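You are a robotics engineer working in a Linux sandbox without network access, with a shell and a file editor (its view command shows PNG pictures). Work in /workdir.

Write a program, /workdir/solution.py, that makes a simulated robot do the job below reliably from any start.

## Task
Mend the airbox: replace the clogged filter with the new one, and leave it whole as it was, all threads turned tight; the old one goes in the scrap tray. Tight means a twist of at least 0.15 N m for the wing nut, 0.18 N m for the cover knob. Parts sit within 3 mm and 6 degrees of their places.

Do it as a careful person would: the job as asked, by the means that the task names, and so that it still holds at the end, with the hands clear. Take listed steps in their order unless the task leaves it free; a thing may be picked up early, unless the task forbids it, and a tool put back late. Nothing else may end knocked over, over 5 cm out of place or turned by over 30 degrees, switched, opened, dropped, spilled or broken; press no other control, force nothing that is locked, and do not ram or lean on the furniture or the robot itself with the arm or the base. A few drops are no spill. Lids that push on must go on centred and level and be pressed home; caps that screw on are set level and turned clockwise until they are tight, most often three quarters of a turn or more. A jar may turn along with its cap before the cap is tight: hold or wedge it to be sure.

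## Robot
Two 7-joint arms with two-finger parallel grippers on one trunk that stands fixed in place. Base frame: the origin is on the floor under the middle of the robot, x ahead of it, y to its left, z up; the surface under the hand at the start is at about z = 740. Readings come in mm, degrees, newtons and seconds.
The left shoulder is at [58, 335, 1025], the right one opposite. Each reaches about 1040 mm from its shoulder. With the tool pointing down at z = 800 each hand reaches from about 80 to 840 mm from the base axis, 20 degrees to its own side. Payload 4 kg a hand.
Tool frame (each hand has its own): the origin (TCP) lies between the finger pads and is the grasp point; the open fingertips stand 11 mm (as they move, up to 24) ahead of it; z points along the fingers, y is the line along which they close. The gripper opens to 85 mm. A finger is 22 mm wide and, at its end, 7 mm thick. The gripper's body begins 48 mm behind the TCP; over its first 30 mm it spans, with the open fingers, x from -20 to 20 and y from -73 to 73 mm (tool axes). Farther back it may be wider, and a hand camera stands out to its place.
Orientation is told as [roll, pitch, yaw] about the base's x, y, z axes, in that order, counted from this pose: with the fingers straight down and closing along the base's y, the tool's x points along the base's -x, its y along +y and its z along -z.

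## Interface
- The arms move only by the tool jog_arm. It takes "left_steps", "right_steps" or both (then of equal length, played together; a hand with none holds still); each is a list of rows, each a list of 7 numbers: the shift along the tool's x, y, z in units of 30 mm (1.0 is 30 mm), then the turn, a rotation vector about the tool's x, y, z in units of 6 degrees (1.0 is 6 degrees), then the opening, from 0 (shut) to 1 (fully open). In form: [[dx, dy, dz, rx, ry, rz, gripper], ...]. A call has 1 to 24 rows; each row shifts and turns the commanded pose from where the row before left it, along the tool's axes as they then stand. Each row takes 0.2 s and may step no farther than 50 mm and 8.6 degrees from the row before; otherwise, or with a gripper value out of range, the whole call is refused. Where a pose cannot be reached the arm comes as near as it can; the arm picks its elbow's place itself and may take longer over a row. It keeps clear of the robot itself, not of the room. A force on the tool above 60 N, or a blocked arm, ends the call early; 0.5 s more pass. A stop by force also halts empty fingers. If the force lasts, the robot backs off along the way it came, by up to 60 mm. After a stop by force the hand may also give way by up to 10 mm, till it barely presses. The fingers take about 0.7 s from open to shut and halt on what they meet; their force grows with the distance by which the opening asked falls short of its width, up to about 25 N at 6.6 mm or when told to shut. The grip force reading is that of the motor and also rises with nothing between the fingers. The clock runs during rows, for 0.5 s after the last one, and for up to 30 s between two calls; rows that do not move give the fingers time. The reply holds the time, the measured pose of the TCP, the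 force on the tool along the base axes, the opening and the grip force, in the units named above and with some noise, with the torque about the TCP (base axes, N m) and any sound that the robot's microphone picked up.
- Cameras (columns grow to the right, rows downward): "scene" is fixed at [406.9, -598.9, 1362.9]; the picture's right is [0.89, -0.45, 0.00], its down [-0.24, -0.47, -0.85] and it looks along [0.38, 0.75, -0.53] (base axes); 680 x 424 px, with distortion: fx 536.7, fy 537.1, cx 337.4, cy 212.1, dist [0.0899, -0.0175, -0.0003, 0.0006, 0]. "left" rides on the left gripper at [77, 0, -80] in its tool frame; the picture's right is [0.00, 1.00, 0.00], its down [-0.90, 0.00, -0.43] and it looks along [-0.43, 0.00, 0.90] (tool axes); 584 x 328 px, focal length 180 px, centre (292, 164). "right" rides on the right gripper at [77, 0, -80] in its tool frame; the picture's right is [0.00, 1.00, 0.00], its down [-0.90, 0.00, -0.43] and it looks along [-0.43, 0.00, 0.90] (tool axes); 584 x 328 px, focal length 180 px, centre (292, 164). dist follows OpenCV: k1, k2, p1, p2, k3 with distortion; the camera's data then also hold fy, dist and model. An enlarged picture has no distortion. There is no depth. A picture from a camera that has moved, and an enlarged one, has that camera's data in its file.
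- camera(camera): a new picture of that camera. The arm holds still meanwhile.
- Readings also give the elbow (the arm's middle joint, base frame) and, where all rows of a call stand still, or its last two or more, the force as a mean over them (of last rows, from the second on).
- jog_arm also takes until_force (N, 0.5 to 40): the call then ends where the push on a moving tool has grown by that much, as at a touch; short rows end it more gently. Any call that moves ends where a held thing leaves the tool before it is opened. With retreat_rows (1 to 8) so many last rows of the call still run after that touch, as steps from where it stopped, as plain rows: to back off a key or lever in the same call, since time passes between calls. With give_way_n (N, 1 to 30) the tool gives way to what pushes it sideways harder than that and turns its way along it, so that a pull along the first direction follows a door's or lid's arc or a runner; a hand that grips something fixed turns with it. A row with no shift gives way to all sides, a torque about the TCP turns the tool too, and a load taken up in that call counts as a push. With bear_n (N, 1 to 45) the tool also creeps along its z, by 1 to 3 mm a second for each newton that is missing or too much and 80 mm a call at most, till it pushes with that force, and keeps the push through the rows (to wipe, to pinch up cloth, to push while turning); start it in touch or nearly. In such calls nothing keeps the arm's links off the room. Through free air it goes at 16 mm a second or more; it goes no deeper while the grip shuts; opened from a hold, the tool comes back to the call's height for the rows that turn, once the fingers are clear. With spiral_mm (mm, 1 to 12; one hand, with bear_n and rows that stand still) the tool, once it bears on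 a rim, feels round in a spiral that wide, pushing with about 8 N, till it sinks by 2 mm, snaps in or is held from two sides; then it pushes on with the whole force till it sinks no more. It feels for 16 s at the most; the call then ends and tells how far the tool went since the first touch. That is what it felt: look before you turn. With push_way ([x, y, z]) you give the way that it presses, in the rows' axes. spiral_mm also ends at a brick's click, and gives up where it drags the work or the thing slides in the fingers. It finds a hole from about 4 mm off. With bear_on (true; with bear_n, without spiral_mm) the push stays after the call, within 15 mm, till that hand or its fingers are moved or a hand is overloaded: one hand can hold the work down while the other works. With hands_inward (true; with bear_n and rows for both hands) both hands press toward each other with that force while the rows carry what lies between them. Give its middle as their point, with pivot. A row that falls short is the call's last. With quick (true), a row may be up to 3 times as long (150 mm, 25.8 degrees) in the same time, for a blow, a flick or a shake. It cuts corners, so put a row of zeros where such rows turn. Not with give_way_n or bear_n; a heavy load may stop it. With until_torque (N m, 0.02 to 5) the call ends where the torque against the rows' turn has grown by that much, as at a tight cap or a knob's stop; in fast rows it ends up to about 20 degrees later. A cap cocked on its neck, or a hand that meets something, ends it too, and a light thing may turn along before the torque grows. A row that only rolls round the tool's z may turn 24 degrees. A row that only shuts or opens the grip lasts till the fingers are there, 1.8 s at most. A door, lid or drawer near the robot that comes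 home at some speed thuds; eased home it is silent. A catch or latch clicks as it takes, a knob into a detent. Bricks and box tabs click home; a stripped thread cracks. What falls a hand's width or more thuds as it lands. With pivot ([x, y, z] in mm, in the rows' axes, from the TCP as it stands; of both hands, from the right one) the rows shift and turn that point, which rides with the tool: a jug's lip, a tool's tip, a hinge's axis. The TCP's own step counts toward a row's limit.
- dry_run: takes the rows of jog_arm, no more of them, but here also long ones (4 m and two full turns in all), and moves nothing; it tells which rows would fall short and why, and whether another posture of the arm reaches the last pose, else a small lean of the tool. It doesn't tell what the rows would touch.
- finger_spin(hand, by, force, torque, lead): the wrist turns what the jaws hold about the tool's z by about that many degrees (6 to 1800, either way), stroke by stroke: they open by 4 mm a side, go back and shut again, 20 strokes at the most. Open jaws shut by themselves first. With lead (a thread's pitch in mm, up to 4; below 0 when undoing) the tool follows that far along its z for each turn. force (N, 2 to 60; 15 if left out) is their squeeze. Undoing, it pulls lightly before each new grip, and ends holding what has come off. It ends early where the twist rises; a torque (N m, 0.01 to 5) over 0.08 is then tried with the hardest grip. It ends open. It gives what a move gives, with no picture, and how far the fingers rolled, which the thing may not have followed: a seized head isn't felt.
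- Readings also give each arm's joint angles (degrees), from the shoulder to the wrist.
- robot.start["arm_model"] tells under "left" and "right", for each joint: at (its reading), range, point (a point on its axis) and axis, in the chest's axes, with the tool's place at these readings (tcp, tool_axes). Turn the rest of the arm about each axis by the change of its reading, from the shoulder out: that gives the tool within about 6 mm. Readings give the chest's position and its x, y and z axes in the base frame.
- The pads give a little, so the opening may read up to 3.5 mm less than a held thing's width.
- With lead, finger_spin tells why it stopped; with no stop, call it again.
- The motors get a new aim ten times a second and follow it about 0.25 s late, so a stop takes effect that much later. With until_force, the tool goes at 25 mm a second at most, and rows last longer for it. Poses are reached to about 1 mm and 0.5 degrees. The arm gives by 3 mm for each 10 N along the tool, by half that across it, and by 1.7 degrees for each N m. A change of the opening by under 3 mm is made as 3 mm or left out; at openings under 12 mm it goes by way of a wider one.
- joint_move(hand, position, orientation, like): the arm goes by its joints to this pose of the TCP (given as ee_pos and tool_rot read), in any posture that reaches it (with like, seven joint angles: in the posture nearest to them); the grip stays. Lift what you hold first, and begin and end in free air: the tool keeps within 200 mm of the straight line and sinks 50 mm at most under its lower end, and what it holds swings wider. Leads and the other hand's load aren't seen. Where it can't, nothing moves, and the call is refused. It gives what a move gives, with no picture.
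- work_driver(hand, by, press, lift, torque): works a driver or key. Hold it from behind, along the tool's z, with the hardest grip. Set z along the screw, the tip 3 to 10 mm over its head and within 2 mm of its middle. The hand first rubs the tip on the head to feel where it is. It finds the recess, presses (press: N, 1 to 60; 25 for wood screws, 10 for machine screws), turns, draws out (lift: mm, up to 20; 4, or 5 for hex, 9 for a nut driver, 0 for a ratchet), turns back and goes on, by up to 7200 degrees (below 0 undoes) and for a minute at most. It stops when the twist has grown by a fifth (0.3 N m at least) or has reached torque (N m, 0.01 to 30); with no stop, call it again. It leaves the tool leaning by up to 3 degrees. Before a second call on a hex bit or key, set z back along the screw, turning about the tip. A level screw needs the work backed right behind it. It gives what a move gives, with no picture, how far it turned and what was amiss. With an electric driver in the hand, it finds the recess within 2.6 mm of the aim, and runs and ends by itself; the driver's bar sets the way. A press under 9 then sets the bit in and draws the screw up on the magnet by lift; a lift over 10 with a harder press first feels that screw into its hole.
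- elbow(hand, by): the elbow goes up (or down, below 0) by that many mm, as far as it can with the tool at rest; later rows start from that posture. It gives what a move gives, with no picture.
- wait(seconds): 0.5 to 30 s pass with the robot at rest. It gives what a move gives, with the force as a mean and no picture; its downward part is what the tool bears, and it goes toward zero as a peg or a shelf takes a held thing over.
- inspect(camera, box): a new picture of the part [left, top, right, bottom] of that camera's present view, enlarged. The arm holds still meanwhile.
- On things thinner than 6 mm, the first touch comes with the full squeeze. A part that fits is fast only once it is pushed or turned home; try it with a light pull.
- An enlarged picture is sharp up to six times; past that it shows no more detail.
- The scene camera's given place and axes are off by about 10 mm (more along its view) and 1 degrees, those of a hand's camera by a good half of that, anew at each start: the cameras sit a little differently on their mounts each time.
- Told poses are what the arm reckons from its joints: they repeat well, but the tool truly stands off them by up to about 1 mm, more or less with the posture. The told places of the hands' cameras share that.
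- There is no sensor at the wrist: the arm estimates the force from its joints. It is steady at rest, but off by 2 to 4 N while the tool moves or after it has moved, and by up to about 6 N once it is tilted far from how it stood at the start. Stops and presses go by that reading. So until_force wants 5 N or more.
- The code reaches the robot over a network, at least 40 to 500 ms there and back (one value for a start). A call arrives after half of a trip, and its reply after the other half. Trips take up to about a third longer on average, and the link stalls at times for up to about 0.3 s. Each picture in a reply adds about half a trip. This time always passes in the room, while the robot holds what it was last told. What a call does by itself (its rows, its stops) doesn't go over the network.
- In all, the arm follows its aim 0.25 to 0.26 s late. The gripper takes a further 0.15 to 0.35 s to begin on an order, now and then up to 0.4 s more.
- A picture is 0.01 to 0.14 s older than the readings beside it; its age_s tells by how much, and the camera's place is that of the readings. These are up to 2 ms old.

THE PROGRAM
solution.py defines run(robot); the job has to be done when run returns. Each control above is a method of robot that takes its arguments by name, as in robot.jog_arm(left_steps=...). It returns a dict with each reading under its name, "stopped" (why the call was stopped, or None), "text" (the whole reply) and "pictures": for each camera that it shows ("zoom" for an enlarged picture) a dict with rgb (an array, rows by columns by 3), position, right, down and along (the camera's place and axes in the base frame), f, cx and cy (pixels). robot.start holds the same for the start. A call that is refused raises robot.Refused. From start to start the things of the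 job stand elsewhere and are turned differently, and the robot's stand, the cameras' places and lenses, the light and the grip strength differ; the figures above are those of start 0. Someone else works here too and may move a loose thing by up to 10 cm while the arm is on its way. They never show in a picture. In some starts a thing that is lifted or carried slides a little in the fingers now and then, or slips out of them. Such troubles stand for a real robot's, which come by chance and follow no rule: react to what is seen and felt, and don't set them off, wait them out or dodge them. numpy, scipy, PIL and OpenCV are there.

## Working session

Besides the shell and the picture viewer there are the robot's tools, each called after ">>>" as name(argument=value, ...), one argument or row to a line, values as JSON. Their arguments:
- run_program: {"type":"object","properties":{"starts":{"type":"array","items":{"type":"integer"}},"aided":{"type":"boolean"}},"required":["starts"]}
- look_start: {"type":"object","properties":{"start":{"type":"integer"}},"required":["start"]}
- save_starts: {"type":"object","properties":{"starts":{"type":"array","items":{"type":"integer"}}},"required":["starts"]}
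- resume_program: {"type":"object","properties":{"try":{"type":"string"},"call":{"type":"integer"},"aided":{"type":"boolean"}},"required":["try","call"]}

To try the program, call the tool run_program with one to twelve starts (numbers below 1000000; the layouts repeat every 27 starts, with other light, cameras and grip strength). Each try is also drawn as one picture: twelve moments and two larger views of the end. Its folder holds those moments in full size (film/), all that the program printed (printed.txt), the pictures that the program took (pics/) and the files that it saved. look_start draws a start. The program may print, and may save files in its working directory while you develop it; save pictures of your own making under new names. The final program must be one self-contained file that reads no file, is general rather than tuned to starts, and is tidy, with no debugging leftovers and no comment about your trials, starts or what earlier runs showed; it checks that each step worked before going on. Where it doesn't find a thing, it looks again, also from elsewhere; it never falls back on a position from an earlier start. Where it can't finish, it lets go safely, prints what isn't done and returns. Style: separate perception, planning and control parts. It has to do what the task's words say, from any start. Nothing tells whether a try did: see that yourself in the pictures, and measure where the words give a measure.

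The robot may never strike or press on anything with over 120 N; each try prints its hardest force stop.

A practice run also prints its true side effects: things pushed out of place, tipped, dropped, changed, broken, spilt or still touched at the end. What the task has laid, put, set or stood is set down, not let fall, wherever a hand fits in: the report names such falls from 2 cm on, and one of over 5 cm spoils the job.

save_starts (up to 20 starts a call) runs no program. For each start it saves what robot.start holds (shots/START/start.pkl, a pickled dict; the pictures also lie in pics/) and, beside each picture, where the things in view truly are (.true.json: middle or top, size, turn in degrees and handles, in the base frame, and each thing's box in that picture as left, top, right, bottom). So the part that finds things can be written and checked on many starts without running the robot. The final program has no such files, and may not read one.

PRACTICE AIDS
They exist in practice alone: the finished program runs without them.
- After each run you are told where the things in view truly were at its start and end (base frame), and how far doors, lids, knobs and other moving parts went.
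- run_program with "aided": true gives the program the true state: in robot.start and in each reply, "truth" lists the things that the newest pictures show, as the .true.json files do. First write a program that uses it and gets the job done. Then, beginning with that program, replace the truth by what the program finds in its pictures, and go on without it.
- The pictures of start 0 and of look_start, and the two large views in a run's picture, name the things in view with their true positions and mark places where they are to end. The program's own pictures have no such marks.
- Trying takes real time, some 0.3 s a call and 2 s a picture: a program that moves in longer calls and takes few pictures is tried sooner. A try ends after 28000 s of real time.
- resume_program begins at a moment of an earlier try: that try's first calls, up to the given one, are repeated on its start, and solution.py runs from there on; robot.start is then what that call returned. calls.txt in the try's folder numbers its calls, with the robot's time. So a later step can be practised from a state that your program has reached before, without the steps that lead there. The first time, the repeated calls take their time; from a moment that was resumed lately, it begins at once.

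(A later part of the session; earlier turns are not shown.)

```bash
cd /workdir/dev && cat p3_planning.py p4_control.py
```

```text
# ======================================================================================================================
# Planning
# ======================================================================================================================

WRIST = 310.0               # from the TCP up to the middle of the wrist
STRETCH = 722.0             # the farthest that the wrist may be from the shoulder
FOLD = 310.0                # the nearest
MAX_LEAN = 60.0             # of the hand from the upright
UPRIGHT_REACH = 690.0       # how far from the shoulder the hand can work without leaning
MAX_ROLL = 130.0            # how far the hand may turn from the middle of its last joint's range
WORK_WIDTH = 1280.0         # of the part of the table that is used, with the airbox in its middle
CELL = 5.0
GRID_CORNER = np.array([0.0, -1000.0])
GRID = np.stack(np.meshgrid(np.arange(240), np.arange(400), indexing='ij'), axis=-1) * CELL + GRID_CORNER


class Reach:
    """What one arm can do with its hand pointing down."""

    def __init__(self, shoulder):
        self.shoulder = shoulder

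    def distance(self, xy):
        return np.linalg.norm(np.asarray(xy) - self.shoulder[:2], axis=-1)

    def yaw_for(self, xy, roll):
        """The hand's yaw here at which its last joint stands so far from the middle of its range."""
        return bearing(xy - self.shoulder[:2]) + 180 + roll

    def roll(self, hand):
        return wrap(yaw_of(hand) - self.yaw_for(xy_of(hand), 0))

    def stretch(self, hand):
        return length(apply(hand, [0, 0, WRIST]) - self.shoulder)

    def suits(self, hand):
        return abs(self.roll(hand)) <= MAX_ROLL and FOLD < self.stretch(hand) < STRETCH

    def leaned(self, hand):
        """The pose, leaned about the TCP toward the shoulder if the wrist would be out of reach."""
        outward = heading(bearing(xy_of(hand) - self.shoulder[:2]))
        lean = turn([0.25 * outward[1], -0.25 * outward[0], 0])
        for _ in range(160):
            if self.stretch(hand) <= STRETCH:
                break
            hand = frame(hand[:3, 3], lean @ hand[:3, :3])
        return hand

    def line(self, start, roll, goal, step):
        """Poses on the straight way from the start, where the wrist has this roll; it never turns past its stop."""
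        yaws = self.yaw_for(xy_of(start), roll), self.yaw_for(xy_of(goal), self.roll(goal))
        leans = [Rotation.from_matrix(pose[:3, :3] @ turn([0, 0, -yaw])).as_rotvec(degrees=True)
                 for pose, yaw in zip((start, goal), yaws)]
        count = max(1, math.ceil(length(goal[:3, 3] - start[:3, 3]) / step),
                    math.ceil(math.hypot(yaws[1] - yaws[0], length(leans[1] - leans[0])) / 7.5))
        return [self.leaned(frame(start[:3, 3] + share * (goal[:3, 3] - start[:3, 3]),
                                  turn(leans[0] + share * (leans[1] - leans[0]))
                                  @ turn([0, 0, yaws[0] + share * (yaws[1] - yaws[0])])))
                for share in np.arange(1, count + 1) / count]


def hand_points(opening):
    """Points on the underside of the hand, its camera and its wrist, in the hand's frame."""
    tip = fingertip(opening)
    fingers = [(x, side * (opening / 2 + y), tip + z) for side in (-1, 1) for x in (-11.5, 11.5)
               for y, z in ((0, 0), (9, 0), (15, 25), (34, 35))]
    body = [(x, y, 48) for x in (-22, 22) for y in np.linspace(-75, 75, 9)]
    camera = [(x, y, 60) for x in (-98, -80, -62) for y in (-18, 0, 18)]
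    return np.vstack([fingers, body, camera, circle(45, 70), *(circle(68, z) for z in np.arange(76, WRIST + 50, 40))])


def hull_points(part):
    """Points that cover a part's underside and its corners, in its own frame."""
    outline = part.corners[ConvexHull(part.corners[:, :2]).vertices, :2]
    rim = along_line(lifted(outline, 0), 12)[0]
    return np.vstack([rim * share for share in (1, 0.7, 0.35)] + [np.zeros((1, 3)), part.corners])


def cells_of(xy):
    return np.clip(np.round((xy - GRID_CORNER) / CELL), 0, np.array(GRID.shape[:2]) - 1).astype(np.int32)


def values_at(grid, points):
    cells = cells_of(np.asarray(points)[..., :2])
    return grid[cells[..., 0], cells[..., 1]]


def clearance(mask):
    """For each cell, how far it is to the nearest one outside the mask."""
    return ndimage.distance_transform_edt(mask) * CELL


class Table:
    """A map of the table: where it is bare, where the known things stand, and what else stands on it."""

    def __init__(self):
        self.poses = {}
        self.bare = np.zeros(GRID.shape[:2], bool)
        self.strange = np.zeros(GRID.shape[:2])
        self.from_edge = np.zeros(GRID.shape[:2])
        self.from_lanes = np.full(GRID.shape[:2], np.inf)

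    def survey(self, views):
        """The table's front edge runs along the airbox. What is behind it, and neither wood nor known, may be tall."""
        points = lifted(GRID.reshape(-1, 2), TABLE)
        wood = sum(view.shows(points) & view.has_colour(points, 'wood') for view in views).reshape(GRID.shape[:2]) > 0
        wood = ndimage.binary_opening(ndimage.binary_closing(wood), iterations=2)
        labels, _ = ndimage.label(wood | (clearance(self.known_heights() == 0) <= 25))
        joined = labels == values_at(labels, xy_of(self.poses[BASE]))
        along, back, _ = apply(inverse(self.poses[BASE]), points).T.reshape(3, *GRID.shape[:2])
        edge = np.median([back[joined & (np.abs(along - x) < 10)].min(initial=0) for x in range(-300, 301, 50)])
        behind_edge = back > edge
        self.bare = joined & behind_edge & (np.abs(along) < WORK_WIDTH / 2)
        strange = ndimage.binary_opening(behind_edge & ~self.bare, iterations=2)
        self.strange = np.where(strange, np.minimum(20 + 2.5 * clearance(strange), 270), 0)
        self.from_edge = clearance(behind_edge)

    def keep_free(self, start, goal):
        """Note a lane along which a filter is to be carried."""
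        lane = np.zeros(GRID.shape[:2], bool)
        lane[tuple(cells_of(np.linspace(start, goal, 200)).T)] = True
        self.from_lanes = np.minimum(self.from_lanes, clearance(~lane))

    def known_heights(self, without=None):
        heights = np.zeros(GRID.shape[:2])
        for part, pose in self.poses.items():
            for solid in part.solids if part is not without else ():
                corners = apply(pose, solid)
                covered = np.zeros(heights.shape, np.uint8)
                cv2.fillConvexPoly(covered, cv2.convexHull(cells_of(corners[:, :2])[:, ::-1].copy()), 1)
                heights = np.maximum(heights, covered * (corners[:, 2].max() - TABLE))
        return heights

    def tops(self, without=None, margin=10):
        """The z of the tallest thing within the margin of each cell; far below the table where there is none."""
        heights = np.maximum(self.known_heights(without), self.strange)
        heights = ndimage.maximum_filter(heights, 1 + 2 * round(margin / CELL))
        return np.where(heights > 0, TABLE + heights, 0.0)

    def room(self, without=None):
        """For each cell, how far the table is bare and free all round it."""
        return clearance(self.bare & (self.tops(without) == 0))

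    def spots(self, part, centre, radius):
        """A raster of points round a centre, on whatever level a part could lie there."""
        spacing = 0.7 * part.radius + 14
        marks = np.arange(-(radius // spacing), radius // spacing + 1) * spacing
        places = np.array([(x, y) for x in marks for y in marks if math.hypot(x, y) <= radius]) + centre
        return np.column_stack([places, TABLE + values_at(ndimage.grey_opening(self.known_heights(), 3), places)])

    def block(self, xy, radius, z):
        """Note something unknown that the hand has felt."""
        self.strange = np.maximum(self.strange, (np.linalg.norm(GRID - xy, axis=2) < radius) * (z - TABLE))

    def solids(self, without=None):
        """The known things, as they hide another one from a camera."""
        things = [part for part in self.poses if part not in (without, TRAY)]
        if self.on_stud(without):
            things = [part for part in things if not self.on_stud(part)]
        return [planes for part in things for planes in part.planes_at(self.poses[part])] + self.stud_planes()

    def has_room_for(self, part, pose):
        """Whether a part can be at this pose: not sunk into the table or into another thing."""
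        inside = apply(pose, part.middle + (part.corners - part.middle) * [0.85, 0.85, 0.5])
        depths = [depth_in(planes, inside) for thing, place in self.poses.items() if thing is not part
                  for planes in thing.planes_at(place)]
        return (np.max([TABLE - inside[:, 2], *depths], axis=0) > 5).mean() < 0.15

    def stud_planes(self):
        return BASE.planes_at(self.poses[BASE])[-1:] if BASE in self.poses else []

    def on_stud(self, part):
        return {part, BASE} <= set(self.poses) and length(xy_of(self.poses[part]) - xy_of(self.poses[BASE])) < 12

    def in_tray(self, part):
        corners = apply(inverse(self.poses[TRAY]) @ self.poses[part], part.solids[0])
        return bool((np.abs(corners[:, :2]) < [80, 65]).all() and corners[:, 2].min() < 12)


def overlap(tops, points):
    """How far these points would have to rise to pass over everything."""
    return float((values_at(tops, points) - points[:, 2]).max())


def best_grasp(tops, reach, part, pose):
    """Of the ways to hold a part at this pose, the one with the most room; gives (cost, hand pose)."""
    options = []
    points = hand_points(part.opening)
    for angle in np.arange(0, 360, part.period or 30):
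        hand = pose @ nudge([0, 0, part.grip, 0, 0, angle])
        roll = abs(reach.roll(hand))
        if roll <= MAX_ROLL:
            crowding = max(0.0, overlap(tops, apply(reach.leaned(hand), points)) + 10)
            options.append((crowding + roll / 100, hand))
    return min(options, key=lambda option: option[0])


def stance(part, held, points):
    """The pose on a level at z = 0, nearest to the upright, in which a hand can put down a part that it holds so."""
    axis = np.cross(held[:3, 2] - [0.02, 0, 0], [0, 0, 1])
    for lean in np.linspace(min(tilt_of(held), MAX_LEAN), 0, 16):
        pose = part.laid(turn(axis * lean / max(length(axis), 1e-9)) @ held[:3, :3], np.zeros(2), 0)
        if apply(pose @ inverse(held), points)[:, 2].min() > 1.5:
            return pose
    return None


def pinch_poses(part, pose):
    """Hand poses round each of a part's pinches, with its point 12 mm up the pads; gives (width, sideways, hand)."""
    for point, span in part.pinches:
        width = 2 * length(span)
        for closing in np.outer((-2, 2), pose[:3, :3] @ span) / width:
            if abs(closing[2]) < 0.7:
                sideways = np.array([closing[1], -closing[0], 0]) / length(closing[:2])
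                over = frame(apply(pose, point), np.column_stack([sideways, closing, np.cross(sideways, closing)]))
                for lean, x in itertools.product(np.arange(-45, 46, 7.5), (-7, 0, 7)):
                    yield width, x, over @ nudge([0, 0, 0, 0, lean, 0]) @ nudge([x, 0, -fingertip(width) - 12, 0, 0, 0])


def pinches(table, reach, part, pose):
    """Ways to take a part however it lies and to stand it up, the best first; each is (width, hand, stance)."""
    tops = np.maximum(table.tops(without=part, margin=5), TABLE)
    body = np.vstack([hull_points(part), *(points for points, _ in part.samples)])
    options = []
    for width, x, hand in pinch_poses(part, pose):
        opening = min(width + 12, FULL_OPENING)
        points = np.vstack([hand_points(width), hand_points(opening)])
        shallow = np.clip((overlap(tops, apply(hand, points)) + 1.5) / hand[2, 2], 0, 9)
        hand = hand @ nudge([0, 0, shallow, 0, 0, 0])
        crowding = max(0.0, overlap(tops, apply(hand, points)))
        held = inverse(hand) @ pose
        if not reach.suits(hand) or apply(hand, points)[:, 2].min() < TABLE:
            continue
        if any(depth_in(planes_of(solid), apply(held, body)).max() > 0 for solid in finger_solids(opening)):
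            continue
        standing = stance(part, held, points)
        if standing is not None:
            leans = tilt_of(hand) + tilt_of(standing @ inverse(held))
            cost = 0.7 * tilt_of(standing) + 0.2 * leans + 8 * crowding + shallow ** 2 / 5 + abs(x) / 2
            options.append((cost + width / 2 + abs(reach.roll(hand)) / 30, width, hand, standing))
    return [option[1:] for option in sorted(options, key=lambda option: option[0])]


def free_spots(table, part, reaches, near):
    """Places on the bare table for a part, within reach of these arms and off the lanes if may be; the best first."""
    room = table.room(without=part)
    for margin, farthest in ((35, 650), (20, 650), (10, UPRIGHT_REACH)):
        usable = (room > part.radius + margin) & (table.from_edge > part.radius + 20 + margin)
        for reach in reaches:
            usable &= (reach.distance(GRID) > 340) & (reach.distance(GRID) < farthest)
        spots = GRID[::3, ::3][usable[::3, ::3]]
        costs = (np.linalg.norm(spots - near, axis=1) - 1.5 * np.minimum(values_at(room, spots), part.radius + 60)
                 - np.minimum(values_at(table.from_edge, spots), 130))
        if part in STACK:
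            costs += 3 * np.maximum(part.radius + 60 - values_at(table.from_lanes, spots), 0)
        yield from spots[np.argsort(costs)[:150]]
    raise Trouble(f'there is no room on the table for the {part.name}')


def free_place(table, part, reaches, near):
    """A level pose on the bare table for a part, where each of these arms has room to take it again."""
    tops = table.tops(without=part)
    for spot in free_spots(table, part, reaches, near):
        for roll in (0, 45, -45, 90):
            pose = level_pose(spot, TABLE, reaches[0].yaw_for(spot, roll))
            if all(best_grasp(tops, reach, part, pose)[0] < 1.3 for reach in reaches):
                return pose


def standing_places(table, reach, part, standing, held, points):
    """Hand poses, the best first, that put a held part down on the bare table in this stance."""
    tops = table.tops()
    for spot in free_spots(table, part, [reach], xy_of(table.poses[BASE])):
        hands = [level_pose(spot, TABLE, yaw) @ standing @ inverse(held) for yaw in range(0, 360, 15)]
        hands = [hand for hand in hands if reach.suits(hand) and overlap(tops, apply(hand, points)) < -10]
        yield from sorted(hands, key=lambda hand: abs(reach.roll(hand)) + reach.stretch(hand))[:2]


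def lowest_z(tops, hand, points):
    """The lowest z at which these points of the hand, or of its load, pass over everything."""
    return hand[2, 3] + overlap(tops, apply(hand, points)) + 8


def route(tops, reach, start, roll, goal, points):
    """The corners of a way for the hand: straight if that is clear, else up, over and down."""
    if all(lowest_z(tops, pose, points) <= pose[2, 3] for pose in reach.line(start, roll, goal, 10)):
        return [goal]
    z = min(start[2, 3], goal[2, 3])
    level = reach.line(at_height(start, z), roll, at_height(goal, z), 10)
    z = min(max(z, *(lowest_z(tops, pose, points) for pose in level)), TABLE + 320)
    corners = [at_height(start, z)] if z > start[2, 3] + 1 else []
    return corners + ([at_height(goal, z)] if z > goal[2, 3] + 1 else []) + [goal]


def turning_point(table, reach, part, start, goal):
    """The place between two others by way of which a carried part stays longest over the bare table."""
    cramped = table.room() < part.radius + 10

    def cost(spot):
        return (1 + 3 * values_at(cramped, along_line(np.array([start, spot, goal, spot]), 10)[0])).sum()

    spots = GRID[::6, ::6].reshape(-1, 2)
    spots = spots[(np.linalg.norm(spots - (start + goal) / 2, axis=1) < 200)
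                  & (reach.distance(spots) > 320) & (reach.distance(spots) < UPRIGHT_REACH)]
    return min([(start + goal) / 2, *spots], key=cost)


def low_route(table, reach, part, start, goal, points):
    """The corners of a way for a hand with a load, which should never be higher over the table than it has to be."""
    tops = np.maximum(table.tops(), TABLE + 15)
    spot = turning_point(table, reach, part, xy_of(start), xy_of(goal))
    z = min(start[2, 3], goal[2, 3])
    middle = level_pose(spot, z, reach.yaw_for(spot, (reach.roll(start) + reach.roll(goal)) / 2))
    poses = [start, *reach.line(at_height(start, z), reach.roll(start), middle, 20),
             *reach.line(middle, reach.roll(middle), at_height(goal, z), 20)]
    heights = ndimage.maximum_filter1d([min(lowest_z(tops, pose, points), TABLE + 320) for pose in poses], 3)
    heights[0], heights[-1] = max(heights[0], start[2, 3]), max(heights[-1], goal[2, 3])
    return [at_height(pose, height) for pose, height in zip(poses, heights)] + [goal]


# ======================================================================================================================
# Control
# ======================================================================================================================

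TO_TOOL = np.array([-1 / 30, 1 / 30, -1 / 30, -1 / 6, 1 / 6, -1 / 6])   # from steps in the hand's frame to a row


class Arm:
    """One arm with its gripper and its camera."""

    def __init__(self, robot, side, readings):
        self.robot, self.side, self.readings = robot, side, readings
        self.sign = 1 if side == 'left' else -1
        self.reach = Reach(np.array(readings['chest position']) + [58, 335 * self.sign, 0])
        self.opening = FULL_OPENING
        self.load = None                # the part that it holds
        self.held = np.eye(4)           # that part's pose in the hand's frame
        self.span = 0.0                 # and its width between the pads
        self.offsets = []               # of the hand's place by its camera from its place by the readings
        self.camera_error = np.eye(4)
        self.tint = None
        view = self.wide_view()
        self.tint, self.focal, self.size = table_tint(view.rgb), view.focal, np.array(view.rgb.shape[1::-1])
        self.aim = self.pose            # where it has been told to be

    # ---- Readings ----------------------------------------------------------------------------------------------------

    def reading(self, name):
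        return self.readings[f'{self.side}_{name}']

    @property
    def pose(self):
        return frame(self.reading('ee_pos') + np.median(self.offsets, axis=0),
                     Rotation.from_euler('xyz', self.reading('tool_rot'), degrees=True).as_matrix())

    @property
    def load_pose(self):
        return self.pose @ self.held

    @property
    def load_height(self):
        return self.load_pose[2, 3] - TABLE

    @property
    def roll(self):
        """How far the hand is turned from the middle of its range; the last joint tells which way round."""
        joint = -self.sign * self.reading('joint angles')[6]
        return joint + wrap(self.reach.roll(self.aim) - joint)

    @property
    def wound_up(self):
        """Whether the shoulder is turned so far round that it may come to a stop."""
        joints = self.reading('joint angles')
        return max(abs(joints[0]), abs(joints[2]), abs(joints[4])) > 105

    @property
    def width(self):
        return self.reading('gripper_width')

    @property
    def twist(self):
        """The torque about the upright against a clockwise turn; it has to be read at rest."""
        return self.reading('moment')[2]

    def wide_view(self):
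        return self.view_of(self.robot.camera(camera=self.side)['pictures'][self.side])

    def sharp_view(self):
        """The middle of the wide view, pieced together from four enlarged pictures."""
        wide, high = map(int, self.size * 3 // 8)
        left, top = int(self.size[0]) // 2 - wide, int(self.size[1]) // 11
        tiles = [[self.robot.inspect(camera=self.side, box=[x, y, x + wide, y + high])['pictures']['zoom']
                  for x in (left, left + wide)] for y in (top, top + high)]
        return self.view_of({**tiles[0][0], 'rgb': np.vstack([np.hstack([t['rgb'] for t in row]) for row in tiles])})

    def close_view(self, point, radius):
        """An enlarged picture of what lies within this radius of a point."""
        local = apply(inverse(self.pose @ CAMERA_MOUNT @ self.camera_error), point)
        depth = max(local[2], 30.0)
        half = np.clip(self.focal * radius / depth / self.size[1], 1 / 12, 1 / 2) * self.size
        middle = np.clip(self.size / 2 + self.focal * local[:2] / depth, half, self.size - half)
        box = [int(round(edge)) for edge in (*(middle - half), *(middle + half))]
        return self.view_of(self.robot.inspect(camera=self.side, box=box)['pictures']['zoom'])

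    def view_of(self, picture):
        view = View(picture, self.camera_error, self.tint, self.width)
        self.offsets.append(np.clip(view.hand[:3, 3] - self.reading('ee_pos'), -2, 2))
        return view

    # ---- Moves; each tells whether a touch ended it ------------------------------------------------------------------

    def rows_for(self, steps):
        return {f'{self.side}_steps': [[*map(float, step * TO_TOOL), self.opening / FULL_OPENING] for step in steps]}

    def can_reach(self, goal):
        """Whether the hand gets to this pose from above, with some lean to spare."""
        lean = Rotation.from_matrix(goal[:3, :3] @ turn([0, 0, -yaw_of(goal)])).as_rotvec(degrees=True)
        above = frame(goal[:3, 3] + [0, 0, 40], turn(0.08 * lean) @ goal[:3, :3])
        poses = [self.aim, *self.reach.line(self.aim, self.roll, above, 100)[::-3][::-1], goal]
        steps = [steps_of(inverse(before) @ after) for before, after in zip(poses, poses[1:])]
        return 'fall short' not in self.robot.dry_run(**self.rows_for(steps))['text']

    def send(self, steps, rest=0, **options):
        """Play steps, given in the hand's frame, and some rows of rest."""
        steps = [*steps, *np.zeros((rest, 6))]
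        for first in range(0, len(steps), 24):
            reply = self.robot.jog_arm(**self.rows_for(steps[first:first + 24]), **options)
            self.readings.update(reply)
            before = self.aim
            for step in steps[first:first + 24]:
                self.aim = self.aim @ nudge(step)
            if reply['stopped'] and 'until_force' in options:
                way = steps_of(inverse(before) @ self.aim)
                gone = steps_of(inverse(before) @ self.pose)
                self.aim = before @ nudge(way * (gone[:3] @ way[:3]) / max(way[:3] @ way[:3], 1e-6))
            elif reply['stopped'] or 'bear_n' in options or 'out of reach' in reply['text']:
                self.aim = self.pose
            if self.load and self.width < self.span - 6:
                raise Mishap(self.load, 'left the fingers')
            if reply['stopped']:
                return True
        return False

    def play(self, poses, **options):
        """Go through these poses, a row for each; a turn that is too much for one row gets several."""
        steps = []
        for before, after in zip([self.aim, *poses], poses):
            step = steps_of(inverse(before) @ after)
            count = 1 if length(step[:5]) < 1e-6 else math.ceil(length(step[3:]) / 8.4) or 1
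            between = [before @ nudge(step * row / count) for row in range(count + 1)]
            steps += [steps_of(inverse(a) @ b) for a, b in zip(between, between[1:])]
        return self.send(steps, **options)

    def move(self, goal, step=35.0, **options):
        return self.play(self.reach.line(self.aim, self.roll, goal, step), **options)

    def follow(self, corners, step):
        poses, roll = [self.aim], self.roll
        for corner in corners:
            if length(steps_of(inverse(poses[-1]) @ corner)) > 0.5:
                poses += self.reach.line(poses[-1], roll, corner, step)
                roll = self.reach.roll(corner)
        return self.play(poses[1:])

    def shift(self, dz, step=20.0, **options):
        return self.move(moved(self.aim, dz=dz), step, **options)

    def withdraw(self, z):
        """Draw the hand back along its fingers, and then up to this z at least."""
        if self.aim[2, 3] < z - 1 or tilt_of(self.aim) > 20:
            self.move(self.aim @ nudge([0, 0, 40, 0, 0, 0]), 10)
            self.move(at_height(self.aim, max(self.aim[2, 3], z)))

    def unwind(self):
        """Bring the arm into its plain posture, elbow up, while the hand stays where it is, in free air."""
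        plain = [-bearing(xy_of(self.pose) - self.reach.shoulder[:2]) * self.sign, 25, 0, 80, 0, 80,
                 self.reading('joint angles')[6]]
        self.readings.update(self.robot.joint_move(hand=self.side, position=self.reading('ee_pos'),
                                                   orientation=self.reading('tool_rot'), like=plain))
        self.aim = self.pose

    def spun(self, angle, rate):
        """The poses of a turn about the hand's own axis, anticlockwise from above, by so many degrees a row."""
        count = max(1, math.ceil(abs(angle) / rate))
        return [self.aim @ nudge([0, 0, 0, 0, 0, angle * row / count]) for row in range(1, count + 1)]

    def settle(self, goal, within, point=(0, 0, 0)):
        """Trim the hand's position until this point of it is where it would be at the goal."""
        self.aim = moved(self.aim, *(0.3 * (self.pose - self.aim)[:3, 3]))
        for _ in range(4):
            miss = apply(self.reach.leaned(goal), point) - apply(self.pose, point)
            if length(miss[:2]) < within and abs(miss[2]) < 1.0:
                break
            self.move(moved(self.aim, *(0.6 * miss)), rest=1)
        if length(miss) > 5:
            raise Trouble(f'the {self.side} arm cannot get to where it is needed')

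    def lower(self, height, step):
        """Lower the held part to this height over the table; tells whether it came to rest on something before."""
        while self.load_height > height + 0.5:
            before = self.load_height
            if not self.shift(TABLE + height - (self.aim @ self.held)[2, 3], step, until_force=7):
                return self.load_height > height + 3
            if before - self.load_height < 1.0:
                return True
        return False

    # ---- The grip ----------------------------------------------------------------------------------------------------

    def open(self, opening):
        self.load = None
        if abs(opening - self.opening) > 1:
            self.opening = opening
            self.send([], rest=2)

    def shut_on(self, part, span):
        self.opening, self.span = 0.0, span
        self.send([], rest=2)
        if not -4.5 < self.width - span < 2.0:
            raise Mishap(part, 'was missed by the fingers')
        self.load = part
```

```bash
cd /workdir/dev && sed -n 1,320p p5_job.py
```

```text
# ======================================================================================================================
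# The job
# ======================================================================================================================

TIGHT = 0.28                # N m: enough over what is asked to cover the error of the torque's reading
TRIES = 8
LOOKOUT = TABLE + 195       # the z from which a hand looks for a lost part


class Job:
    def __init__(self, robot):
        readings = dict(robot.start)
        self.arms = [Arm(robot, side, readings) for side in ('left', 'right')]
        self.main = self.helper = None
        self.table = Table()
        self.poses = self.table.poses
        self.homes = {}                 # each part's pose on the stud
        self.threads = {}               # for each thread, the degrees through which it held when it was undone
        self.slack = 0.0                # the degrees through which the thread in hand is sure to run free
        self.to_do = ['find the airbox, the new filter and the tray',
                      *(f'take off the {part.name}' for part in STACK),
                      'put the clogged filter in the tray',
                      *(f'fit the {part.name}' for part in (NEW_FILTER, *reversed(STACK)))]

    def run(self):
        self.survey()
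        self.done()
        for part in STACK:
            self.retry(self.set_aside, part)
            self.done()
        self.retry(self.scrap, OLD_FILTER)
        self.done()
        for part in (NEW_FILTER, *reversed(STACK)):
            self.retry(self.mount, part)
            self.done()
        self.park(self.main)

    def done(self):
        print('done:', self.to_do.pop(0))

    def retry(self, step, part):
        lost = None
        for tries_left in reversed(range(TRIES)):
            try:
                if lost:
                    self.recover(*lost)
                return step(part)
            except Mishap as mishap:
                if not tries_left:
                    raise
                print(f'{mishap}; looking for it again')
                lost = mishap.part, self.back_off(mishap.part)

    def back_off(self, part):
        """Open and lift the hand that lost or missed a part; gives the pose in which the part was last known."""
        last = self.poses.pop(part, None)
        for arm in self.arms:
            last = arm.load_pose if arm.load else last
            if arm.opening == 0:
                arm.open(min(arm.span + 12, FULL_OPENING))
            arm.withdraw(LOOKOUT)
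        return last

    def give_up(self):
        """Put down what is held, and take the hands away."""
        for arm in self.arms:
            if arm.load and length(xy_of(arm.load_pose) - self.stud) > 12:
                self.put_down(arm, free_place(self.table, arm.load, [arm.reach], xy_of(arm.pose)))
            elif arm.load:
                arm.lower(arm.load.seat - 5, 2)
                arm.open(arm.load.opening)
            elif arm.opening == 0:
                arm.open(FULL_OPENING)
            arm.withdraw(LOOKOUT)

    # ---- Getting about -----------------------------------------------------------------------------------------------

    @property
    def stud(self):
        return xy_of(self.poses[BASE])

    def travel(self, arm, goal):
        points, far = hand_points(arm.width), length(xy_of(goal) - xy_of(arm.pose)) > 30
        if arm.load:
            points = np.vstack([points, apply(arm.held, hull_points(arm.load))])
        if arm.load and far:
            stopped = arm.follow(low_route(self.table, arm.reach, arm.load, arm.aim, goal, points), 25)
        else:
            tops = np.maximum(self.table.tops(), TABLE + 50 if far else 0)
            stopped = any(arm.move(corner, 25 if arm.load else 40)
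                          for corner in route(tops, arm.reach, arm.aim, arm.roll, goal, points))
        if stopped:
            raise Trouble(f'the {arm.side} hand ran into something')

    def arm_near(self, xy):
        """The main hand if it can work upright at this place, else the nearer one."""
        if self.main.reach.distance(xy) <= UPRIGHT_REACH:
            return self.main
        return min(self.arms, key=lambda arm: arm.reach.distance(xy))

    def arm_for(self, part):
        return self.arm_near(xy_of(self.poses[part]))

    def passing_place(self, part):
        return free_place(self.table, part, [self.main.reach, self.helper.reach], self.stud)

    def park(self, arm):
        spot = np.array([420.0, 470.0 * arm.sign])
        if length(xy_of(arm.pose) - spot) > 10:
            arm.withdraw(LOOKOUT)
            roll = np.clip(arm.roll, -MAX_ROLL, MAX_ROLL)
            self.travel(arm, level_pose(spot, TABLE + 290, arm.reach.yaw_for(spot, roll)))

    def make_room_for(self, arm):
        for other in self.arms:
            if other is not arm:
                self.park(other)

    def hand_over(self, arm, xy, z, roll):
        hand = level_pose(xy, z, arm.reach.yaw_for(xy, roll))
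        self.travel(arm, at_height(hand, max(z, lowest_z(self.table.tops(), hand, hand_points(arm.width)))))

    # ---- Looking -----------------------------------------------------------------------------------------------------

    def look(self, arm, part, guess, radius):
        """The part near the guess and the right way up, as the hand sees it from where it is; or None."""
        view = arm.close_view(apply(guess, [0, 0, 0.8 * part.height]), 1.1 * part.radius + radius)
        sighting = locate(view, part, guess, radius, ANY_HEIGHT, self.table.solids(without=part))
        if sighting and abs(sighting.pose[2, 3] - guess[2, 3]) < 20 and not upside_down(part, sighting.pose, [view]):
            return sighting
        return None

    def scan(self, arm, view, part, z):
        """Take a close look at the likeliest places for an upright part in a wide view."""
        spots = lifted(self.table.spots(part, xy_of(arm.pose), 600)[:, :2], z)
        for merit, guess in best_apart(candidates(view, part, spots, [0], self.table.solids(without=part)), 4, 25.0):
            sighting = merit > 0.1 and self.look(arm, part, guess, 12)
            if sighting:
                return sighting
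        return None

    def lookouts(self):
        """Takes the hands, one after the other, to places high over the table."""
        yield from self.arms
        for arm in self.arms:
            xy = 550 * heading(bearing(xy_of(arm.pose)))
            self.hand_over(arm, xy, TABLE + 310, -20 * arm.sign)
            yield arm
        for arm in self.arms:
            self.make_room_for(arm)
            for angle, roll in ((5, 60), (25, -60), (45, 0)):
                self.hand_over(arm, 530 * heading(angle * arm.sign), TABLE + 310, roll * arm.sign)
                yield arm

    def survey(self):
        wanted = {COVER: TABLE + COVER.seat, NEW_FILTER: TABLE, TRAY: TABLE}
        views = []
        for arm in self.arms:
            if arm.wound_up:
                arm.unwind()
        for arm in self.lookouts():
            views.append(arm.wide_view())
            for part, z in list(wanted.items()):
                sighting = self.scan(arm, views[-1], part, z)
                if sighting:
                    self.poses[part] = level_pose(xy_of(sighting.pose), wanted.pop(part), yaw_of(sighting.pose))
            if not wanted and len(views) > 1:
                break
        if wanted:
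            raise Trouble('not found: ' + ', '.join(part.name for part in wanted))
        self.note_airbox(xy_of(self.poses[COVER]), yaw_of(self.poses[COVER]))
        self.main, self.helper = sorted(self.arms, key=lambda arm: arm.reach.distance(self.stud) - 5 * arm.sign)
        self.park(self.helper)
        views += self.measure_airbox()
        self.table.survey(views)
        for part in (TRAY, NEW_FILTER):
            end = self.poses[part] if self.arm_for(part) is self.main else self.passing_place(OLD_FILTER)
            self.table.keep_free(self.stud, xy_of(end))

    def note_airbox(self, stud, yaw):
        """The carburettor, along the base's y, lies on the side away from the robot."""
        yaw = bearing(stud) - 90 + wrap(yaw - bearing(stud) + 90, 180)
        self.poses[BASE] = level_pose(stud, TABLE, yaw)
        for part in (NEW_FILTER, OLD_FILTER, *STACK):
            self.homes[part] = level_pose(stud, TABLE + part.seat, yaw)
        self.poses.update({part: self.homes[part] for part in (OLD_FILTER, *STACK)})

    def measure_airbox(self):
        """Look at the airbox from all round: that gives the stud's place and the error of the hand's camera."""
        arm, views, sightings = self.main, [], []
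        for roll, z in ((-110, 205), (-40, 190), (35, 205), (110, 185), (0, 215), (-75, 200)):
            self.hand_over(arm, self.stud, TABLE + z, roll * arm.sign)
            arm.send([], rest=1)
            views.append(arm.wide_view())
            view = arm.close_view(apply(self.poses[COVER], [0, 0, 90]), 66)
            cover = locate(view, COVER, self.poses[COVER], 25, ANY_HEIGHT, KNOB.planes_at(self.poses[KNOB]),
                           12 if sightings else 90)
            knob = cover and locate(view, KNOB, moved(cover.pose, dz=COVER.height), 4, ANY_HEIGHT)
            if knob:
                sightings += [cover, knob]
                self.note_airbox(xy_of(knob.pose), yaw_of(cover.pose))
                self.poses[KNOB] = level_pose(self.stud, TABLE + KNOB.seat, yaw_of(knob.pose))
            if len(sightings) >= 8:
                error, poses, miss = reconcile(sightings, {part: self.poses[part] for part in (COVER, KNOB)},
                                               STANDING, CAMERA_ERROR)
                if miss < 1.0:
                    arm.camera_error = error
                    self.note_airbox(xy_of(poses[KNOB]), yaw_of(poses[COVER]))
                    self.poses.update(poses)
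                    for view in views:
                        view.camera = view.told @ arm.camera_error
                    return views
        raise Trouble('the airbox could not be measured')

    def seen_on_stud(self, arm, part, guess):
        """Look for a part on the stud from several sides, at each height at which it can rest there."""
        aslant = wrap(yaw_of(guess) + 60 - arm.reach.yaw_for(self.stud, 0), 180)
        as_it_is = np.clip(arm.roll, -MAX_ROLL, MAX_ROLL) if length(xy_of(arm.pose) - self.stud) < 5 else 0
        heights = [part.seat, *(ledge for ledge in part.ledges if ledge > part.seat + 12)]
        heights.sort(key=lambda height: abs(TABLE + height - guess[2, 3]))
        for roll in (aslant if part is NUT else as_it_is, 50, -50, 110):
            self.hand_over(arm, self.stud, TABLE + max(part.seat + part.grip, STUD_TOP) + 35, roll)
            for height in heights:
                sighting = self.look(arm, part, level_pose(self.stud, TABLE + height, yaw_of(guess)), 6)
                if sighting and length(xy_of(sighting.pose) - self.stud) < 12:
                    self.poses[part] = sighting.pose
                    return True
        return False

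    def find_on_stud(self, arm, part):
        if not self.seen_on_stud(arm, part, self.poses[part]):
            raise Mishap(part, 'is not to be seen on the stud')
        return self.poses[part]

    def find_on_table(self, arm, part):
        """Hover over an upright part and find its pose."""
        for _ in range(3):
            guess = self.poses[part]
            self.travel(arm, self.hover_over(arm, part, guess))
            sighting = self.look(arm, part, guess, 14)
            if not sighting:
                raise Mishap(part, 'is not as it was')
            if arm is self.main and abs(sighting.pose[2, 3] - guess[2, 3]) < 3:
                sighting = fit(sighting.view, part, at_height(sighting.pose, guess[2, 3]), sighting.pose, STANDING,
                               self.table.solids(without=part))
            self.poses[part] = level_pose(xy_of(sighting.pose), guess[2, 3], yaw_of(sighting.pose))
            if length(xy_of(sighting.pose) - xy_of(sighting.view.hand)) < 20:
                break
        return self.poses[part]

    def hover_over(self, arm, part, pose):
        if part is TRAY:
            return moved(self.hover_over(arm, OLD_FILTER, pose), dz=60)
        hand = best_grasp(self.table.tops(without=part), arm.reach, part, pose)[1]
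        return at_height(hand, max(hand[2, 3] + 45, TABLE + 90))

    def check_hold(self, arm):
        """See how the part lies in the fingers; only the main hand's camera is known well enough for that."""
        part = arm.load
        if arm is self.main:
            view = arm.close_view(apply(arm.load_pose, [0, 0, 0.8 * part.height]), 1.1 * part.radius + 8)
            swing = 36 if part is NUT else 0            # the pads hold it by its round hub
            sighting = locate(view, part, view.hand @ arm.held, 8, HELD + [0, 0, 0, 0, 0, swing], within=swing)
            if sighting:
                arm.held = inverse(view.hand) @ sighting.pose

    # ---- Getting a lost part back ------------------------------------------------------------------------------------

    def recover(self, part, last):
        """Find a part however it has come to lie, and see that it is on the stud or stands free on the table."""
        if length(xy_of(last) - self.stud) < 25 and self.seen_on_stud(self.main, part, last):
            return
        pose = self.poses[part] = self.search(part, part.place_at(last))
        arm = self.arm_for(part)
        if part is TRAY or (tilt_of(pose) < 5 and self.stands_free(arm, part, pose)):
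            self.poses[part] = level_pose(xy_of(pose), TABLE, yaw_of(pose))
        else:
            self.make_room_for(arm)
            self.stand_up(arm, part, pose)

    def stands_free(self, arm, part, pose):
        return (pose[2, 3] < TABLE + 3.5 and arm.reach.distance(xy_of(pose)) < UPRIGHT_REACH
                and values_at(self.table.room(without=part), xy_of(pose)) > part.radius
                and best_grasp(self.table.tops(without=part), arm.reach, part, pose)[0] < 1.3)

    def viewpoints(self, centre):
        """Where to look from, as (place, roll): all round the centre first, then all over the table."""
        places = GRID[20::36, 20::36][self.table.bare[20::36, 20::36]]
        places = [xy for xy in places if any(320 < arm.reach.distance(xy) < 760 for arm in self.arms)]
        places.sort(key=lambda xy: length(xy - centre))
        return [(centre, roll) for roll in (0, 115, -115, 55)] + [(xy, roll) for roll in (-60, 60) for xy in places]

    def search(self, part, centre):
        """The pose of a part that may lie anywhere and anyhow."""
        for xy, roll in self.viewpoints(centre):
            arm = self.arm_near(xy)
            self.make_room_for(arm)
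            arm.open(FULL_OPENING)
            self.hand_over(arm, xy, LOOKOUT + part.radius / 2, roll)
            view, others = arm.sharp_view(), self.table.solids()
            found = candidates(view, part, self.table.spots(part, xy, 190), part.rests, others)
            starts = [rocked(view, part, pose, others) for _, pose in best_apart(
                [(merit, pose) for merit, pose in found if self.table.has_room_for(part, pose)], 25, 3.0)]
            sightings = [fit(view, part, start, start, LOOSE, others) for start in starts]
            found = [(s.share, s.pose) for s in sightings if believable(s, others)
                     and self.table.has_room_for(part, s.pose)]
            for _, guess in best_apart(found, 2, 3.0):
                pose = self.confirm(part, guess)
                if pose is not None:
                    return pose
        raise Trouble(f'the {part.name} is lost')

    def confirm(self, part, guess):
        """The pose on which close looks from three sides agree; or None."""
        arm = self.arm_near(part.place_at(guess))
        self.make_room_for(arm)
        sightings, others = [], self.table.solids()
        for looks, roll in enumerate((0, 110, -110, -55, 55), 1):
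            self.hand_over(arm, part.place_at(guess), apply(guess, part.corners)[:, 2].max() + 60, roll)
            view = arm.close_view(apply(guess, part.middle), 1.2 * max(part.radius, length(part.middle)) + 16)
```

```bash
cd /workdir/dev && sed -n 321,611p p5_job.py
```

```text
            sighting = locate(view, part, guess, 14, LOOSE, others, within=6)
            if sighting:
                sightings.append(sighting)
                guess = sighting.pose
            if 3 in (len(sightings), looks - len(sightings)):
                break
        if len(sightings) < 2:
            return None
        doubt = CAMERA_ERROR / (20 if arm is self.main else 1)
        _, poses, miss = reconcile(sightings, {part: guess}, LOOSE, doubt)
        if miss > 1.2 or not self.table.has_room_for(part, poses[part]):
            return None
        if upside_down(part, poses[part], [sighting.view for sighting in sightings]):
            return poses[part] @ nudge([0, 0, part.height, 180, 0, 0])
        return poses[part]

    def stand_up(self, arm, part, pose):
        """Take a part as it lies, and put it down at a free place as nearly upright as the hand can."""
        for width, hand, standing in pinches(self.table, arm.reach, part, pose)[:30]:
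            if arm.can_reach(hand):
                break
        else:
            raise Trouble(f'the {part.name} lies where no hand can get at it')
        arm.open(min(width + 12, FULL_OPENING))
        points = hand_points(arm.opening)
        self.travel(arm, hand @ nudge([0, 0, 45, 0, 0, 0]))
        self.close_in(arm, part, hand, width)
        arm.held = inverse(hand) @ pose
        del self.poses[part]
        arm.shift(30, 8, until_force=20)
        while arm.load:
            goals = standing_places(self.table, arm.reach, part, standing, arm.held, points)
            self.set_down(arm, next(filter(arm.can_reach, goals)))
        self.find_on_table(arm, part)

    # ---- Taking and putting ------------------------------------------------------------------------------------------

    @staticmethod
    def close_in(arm, part, hand, span):
        """Go the last bit to a part with the jaws open, and shut them."""
        if arm.move(hand, 5, until_force=12) and length((inverse(hand) @ arm.pose)[:3, 3]) > 2.5:
            raise Mishap(part, 'was in the way of the fingers')
        arm.settle(hand, 0.6)
        arm.shut_on(part, span)

    def grasp(self, arm, part, hand):
        """Take an upright part from above."""
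        self.travel(arm, at_height(hand, max(arm.aim[2, 3], hand[2, 3] + 25)))
        arm.move(moved(hand, dz=part.height - part.grip + 28))
        self.close_in(arm, part, hand, part.width)
        seen = inverse(arm.pose) @ self.poses[part]
        squared = yaw_of(seen) - wrap(yaw_of(seen), part.period or 1)
        arm.held = level_pose([seen[0, 3], 0], seen[2, 3], squared)

    def pick_up(self, arm, part):
        self.make_room_for(arm)
        arm.open(part.opening if arm is self.main else FULL_OPENING)
        pose = self.find_on_table(arm, part)
        self.grasp(arm, part, best_grasp(self.table.tops(without=part), arm.reach, part, pose)[1])
        del self.poses[part]
        arm.shift(30, 8)
        self.check_hold(arm)

    def put_down(self, arm, place):
        """Put the held part upright at a place on the table or in the tray, or near by if that place is taken."""
        while arm.load:
            hand = best_grasp(self.table.tops(), arm.reach, arm.load, place)[1]
            pose = level_pose(xy_of(place), place[2, 3], yaw_of(hand) + yaw_of(arm.held))
            if not self.set_down(arm, pose @ inverse(arm.held)):
                place = free_place(self.table, arm.load, [arm.reach], xy_of(place))

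    def set_down(self, arm, goal):
        """Take the hand to this pose and let go, if its load is felt to rest there; tells whether it did."""
        part, level = arm.load, arm.load.foot_at(goal @ arm.held)
        self.travel(arm, moved(goal, dz=38))
        height = arm.load_height + level - part.foot_at(arm.load_pose)
        if not (arm.lower(height + 12, 5) or arm.lower(height - 12, 1.2)) or arm.load_height > height + 10:
            print(f'the {part.name} does not come to rest where it should; choosing another place')
            self.table.block(part.place_at(arm.load_pose), part.radius, max(part.foot_at(arm.load_pose), TABLE + 10))
            arm.shift(30)
            return False
        self.poses[part] = level_pose(xy_of(arm.load_pose), level, yaw_of(arm.load_pose))
        arm.open(min(arm.span + 12, FULL_OPENING))
        arm.withdraw(max(arm.aim[2, 3] + 45, TABLE + 90))
        return True

    def take_off(self, part):
        """Take a part off the stud, unscrewing it if it is threaded, and hold it over the stud."""
        arm = self.main
        self.make_room_for(arm)
        arm.open(part.opening)
        pose = self.find_on_stud(arm, part)
        if part.pitch:
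            self.unscrew(arm, part)
        else:
            self.grasp(arm, part, best_grasp(np.zeros(GRID.shape[:2]), arm.reach, part, pose)[1])
        del self.poses[part]
        if arm.shift(STUD_TOP + 10 - arm.load_height, 5, until_force=15):
            raise Trouble(f'the {part.name} does not come off the stud')
        self.check_hold(arm)

    def set_aside(self, part):
        if self.table.on_stud(part):
            self.take_off(part)
            near = self.stud + [0, 60 * self.main.sign]
            self.put_down(self.main, free_place(self.table, part, [self.main.reach], near))
            self.find_on_table(self.main, part)

    def scrap(self, part):
        carrier = self.arm_for(TRAY)
        if self.table.on_stud(part):
            if carrier is self.main:
                self.find_on_table(carrier, TRAY)
            self.take_off(part)
            if carrier is self.helper:
                self.put_down(self.main, self.passing_place(part))
        if not carrier.load:
            self.bring_near(carrier, part)
            self.make_room_for(carrier)
            self.find_on_table(carrier, TRAY)
            self.pick_up(carrier, part)
        self.put_down(carrier, moved(self.poses[TRAY], dz=TRAY_FLOOR))
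        self.find_on_table(carrier, part)
        self.find_on_table(carrier, TRAY)
        if not self.table.in_tray(part):
            raise Mishap(part, 'is not in the tray')

    def bring_near(self, taker, part):
        """Put a part that this hand could not take upright at a place where it can."""
        if taker.reach.distance(xy_of(self.poses[part])) > UPRIGHT_REACH:
            arm = self.arm_for(part)
            self.pick_up(arm, part)
            self.put_down(arm, free_place(self.table, part, [arm.reach, taker.reach], self.stud))

    def mount(self, part):
        """Put a part on the stud and see that it is home. One that has fallen onto the stud is put on afresh."""
        arm = self.main
        if self.table.on_stud(part):
            self.take_off(part)
        else:
            self.bring_near(arm, part)
            self.pick_up(arm, part)
        self.lower_onto_stud(arm, part)
        if part.pitch:
            self.start_thread(arm, part)
            self.screw_down(arm, part)
        else:
            self.let_go_on_stud(arm, part)
        arm.shift(30)
        off = inverse(self.homes[part]) @ self.find_on_stud(arm, part)
        if length(off[:2, 3]) > 3 or abs(off[2, 3]) > 3:
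            raise Mishap(part, 'is not home')

    def let_go_on_stud(self, arm, part):
        self.poses[part] = level_pose(self.stud, arm.load_pose[2, 3], yaw_of(arm.load_pose))
        arm.open(part.opening)

    def lower_onto_stud(self, arm, part):
        """Lower the held part down the stud; wherever it catches, feel round for the way."""
        turns = np.arange(0, 360, 360 if part is COVER else 15 if part.pitch or not part.period else part.period)
        home = min((self.homes[part] @ nudge([0, 0, 0, 0, 0, angle]) for angle in turns),
                   key=lambda pose: abs(arm.reach.roll(pose @ inverse(arm.held)) - part.stroke / 2))

        def hand_at(height):
            return at_height(home, TABLE + height) @ inverse(arm.held)

        self.travel(arm, hand_at(STUD_TOP + 10))
        self.check_hold(arm)
        arm.move(hand_at(STUD_TOP + 10))
        rest = part.seat + part.pitch * (self.threads.get(part, 0) + part.stroke / 2) / 360

        def feed(height, step):
            for _ in range(3):
                if not arm.lower(height, step) or arm.load_height < rest + 1.5:
                    break
                arm.send([], rest=2, bear_n=8, spiral_mm=3)

        for ledge in part.ledges:
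            feed(ledge + 4, 4)
            if abs(arm.load_height - ledge - 4) < 2:
                arm.settle(hand_at(ledge + 4), 0.3, arm.held[:3, 3])
            feed(ledge - 9, 1)
        if arm.load_height > rest + 6:
            feed(rest + 4, 4)
        if arm.load_height > rest + 1:
            feed(rest - 8, 1)
        if arm.load_height > rest + 3:
            arm.shift(STUD_TOP + 10 - arm.load_height, 5, until_force=15)
            self.put_down(arm, free_place(self.table, part, [arm.reach], self.stud))
            raise Mishap(part, 'did not go down the stud')

    # ---- Threads -----------------------------------------------------------------------------------------------------

    def hand_on_stud(self, arm, part, roll):
        """The hold on a threaded part at which the wrist's roll is nearest to this."""
        pose = self.poses[part]
        off = wrap(arm.reach.yaw_for(self.stud, roll) - yaw_of(pose), part.period)
        options = [roll - off + step for step in (0, part.period, -part.period)]
        roll = next(option for option in options if abs(option) <= MAX_ROLL)
        return level_pose(self.stud, pose[2, 3] + part.grip, arm.reach.yaw_for(self.stud, roll))

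    def regrip(self, arm, part, roll, turned):
        """Let go of a part that has been turned so far on its thread, turn the wrist back and take it again."""
        self.poses[part] = level_pose(self.stud, self.poses[part][2, 3] + part.pitch * turned / 360,
                                      yaw_of(arm.load_pose))
        hand = self.hand_on_stud(arm, part, roll)
        arm.open(part.opening)
        arm.play(arm.spun(arm.reach.roll(hand) - arm.roll, 20) + [hand], rest=1)
        arm.settle(hand, 0.8)
        arm.shut_on(part, part.width)
        arm.held = inverse(hand) @ self.poses[part]

    @staticmethod
    def lifts_off(arm):
        """Try the held part with a light pull."""
        z = arm.pose[2, 3]
        arm.move(at_height(arm.aim, z + 4), rest=2)
        return arm.pose[2, 3] - z > 2.7

    def unscrew(self, arm, part):
        self.grasp(arm, part, self.hand_on_stud(arm, part, -part.stroke / 2))
        total = 0
        while total < 15 * 360:
            angle = part.stroke / 2 - arm.roll
            arm.play(arm.spun(angle, 20 if total else 6))
            if self.lifts_off(arm):
                self.threads.setdefault(part, total)
                return
            total += angle
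            self.regrip(arm, part, -part.stroke / 2, angle)
        raise Trouble(f'the {part.name} does not come off its thread')

    def start_thread(self, arm, part):
        """Turn the part about the stud under a light push until it no longer lifts off."""
        for _ in range(6):
            start, axis = arm.pose, level_pose(self.stud, 0, 0)
            arm.play([moved(axis @ nudge([0, 0, 0, 0, 0, -a]) @ inverse(axis) @ start, dz=-1.5 - part.pitch * a / 360)
                      for a in np.arange(8, arm.roll + part.stroke / 2, 8)])
            if not self.lifts_off(arm):
                self.slack = self.threads[part] - 1.5 * part.stroke
                self.poses[part] = level_pose(self.stud, TABLE + part.seat + part.pitch * self.threads[part] / 360, 0)
                return
            arm.play(arm.spun(part.stroke / 2 - arm.roll, 20))
            arm.lower(arm.load_height - 12, 1)
        raise Trouble(f'the {part.name} does not take its thread')

    def screw_down(self, arm, part):
        """Run the part down its thread, fast as far as that is sure to be free, then slowly till it is tight."""
        turned = 0
        for _ in range(round(15 * 360 / part.stroke)):
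            self.regrip(arm, part, part.stroke / 2, turned)
            start = arm.roll
            if self.slack < part.stroke:
                if self.tighten(arm, part):
                    return
            elif arm.play(arm.spun(-part.stroke / 2 - start, 20), until_torque=0.5):
                self.slack = 0
            turned = arm.roll - start
            self.slack += turned
        raise Trouble(f'the {part.name} does not come tight')

    def tighten(self, arm, part):
        """One slow stroke, in small steps once a twist sets in. What counts is the twist that goes as the jaws open."""
        width, small_steps = arm.width, 0
        while arm.roll > 5 - part.stroke / 2:
            if small_steps:
                small_steps -= 1
                arm.play(arm.spun(-2.5, 2.5), rest=3)
            elif arm.play(arm.spun(max(-part.stroke / 2 - arm.roll, -40), 2), rest=3, until_torque=0.35):
                small_steps = 10
                continue
            twist = arm.twist
            if twist > TIGHT + 0.12 or arm.width > width + 1.5:
                self.poses[part] = level_pose(self.stud, self.poses[part][2, 3], yaw_of(arm.load_pose))
                arm.open(part.opening)
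                arm.send([], rest=3)
                return twist - arm.twist > TIGHT
        return False


def run(robot):
    job = Job(robot)
    try:
        job.run()
    except (Trouble, robot.Refused) as trouble:
        print(f'stopping: {trouble}')
        try:
            job.give_up()
        except (Trouble, robot.Refused) as further:
            print(f'while letting go: {further}')
        print('not done: ' + '; '.join(job.to_do))
```

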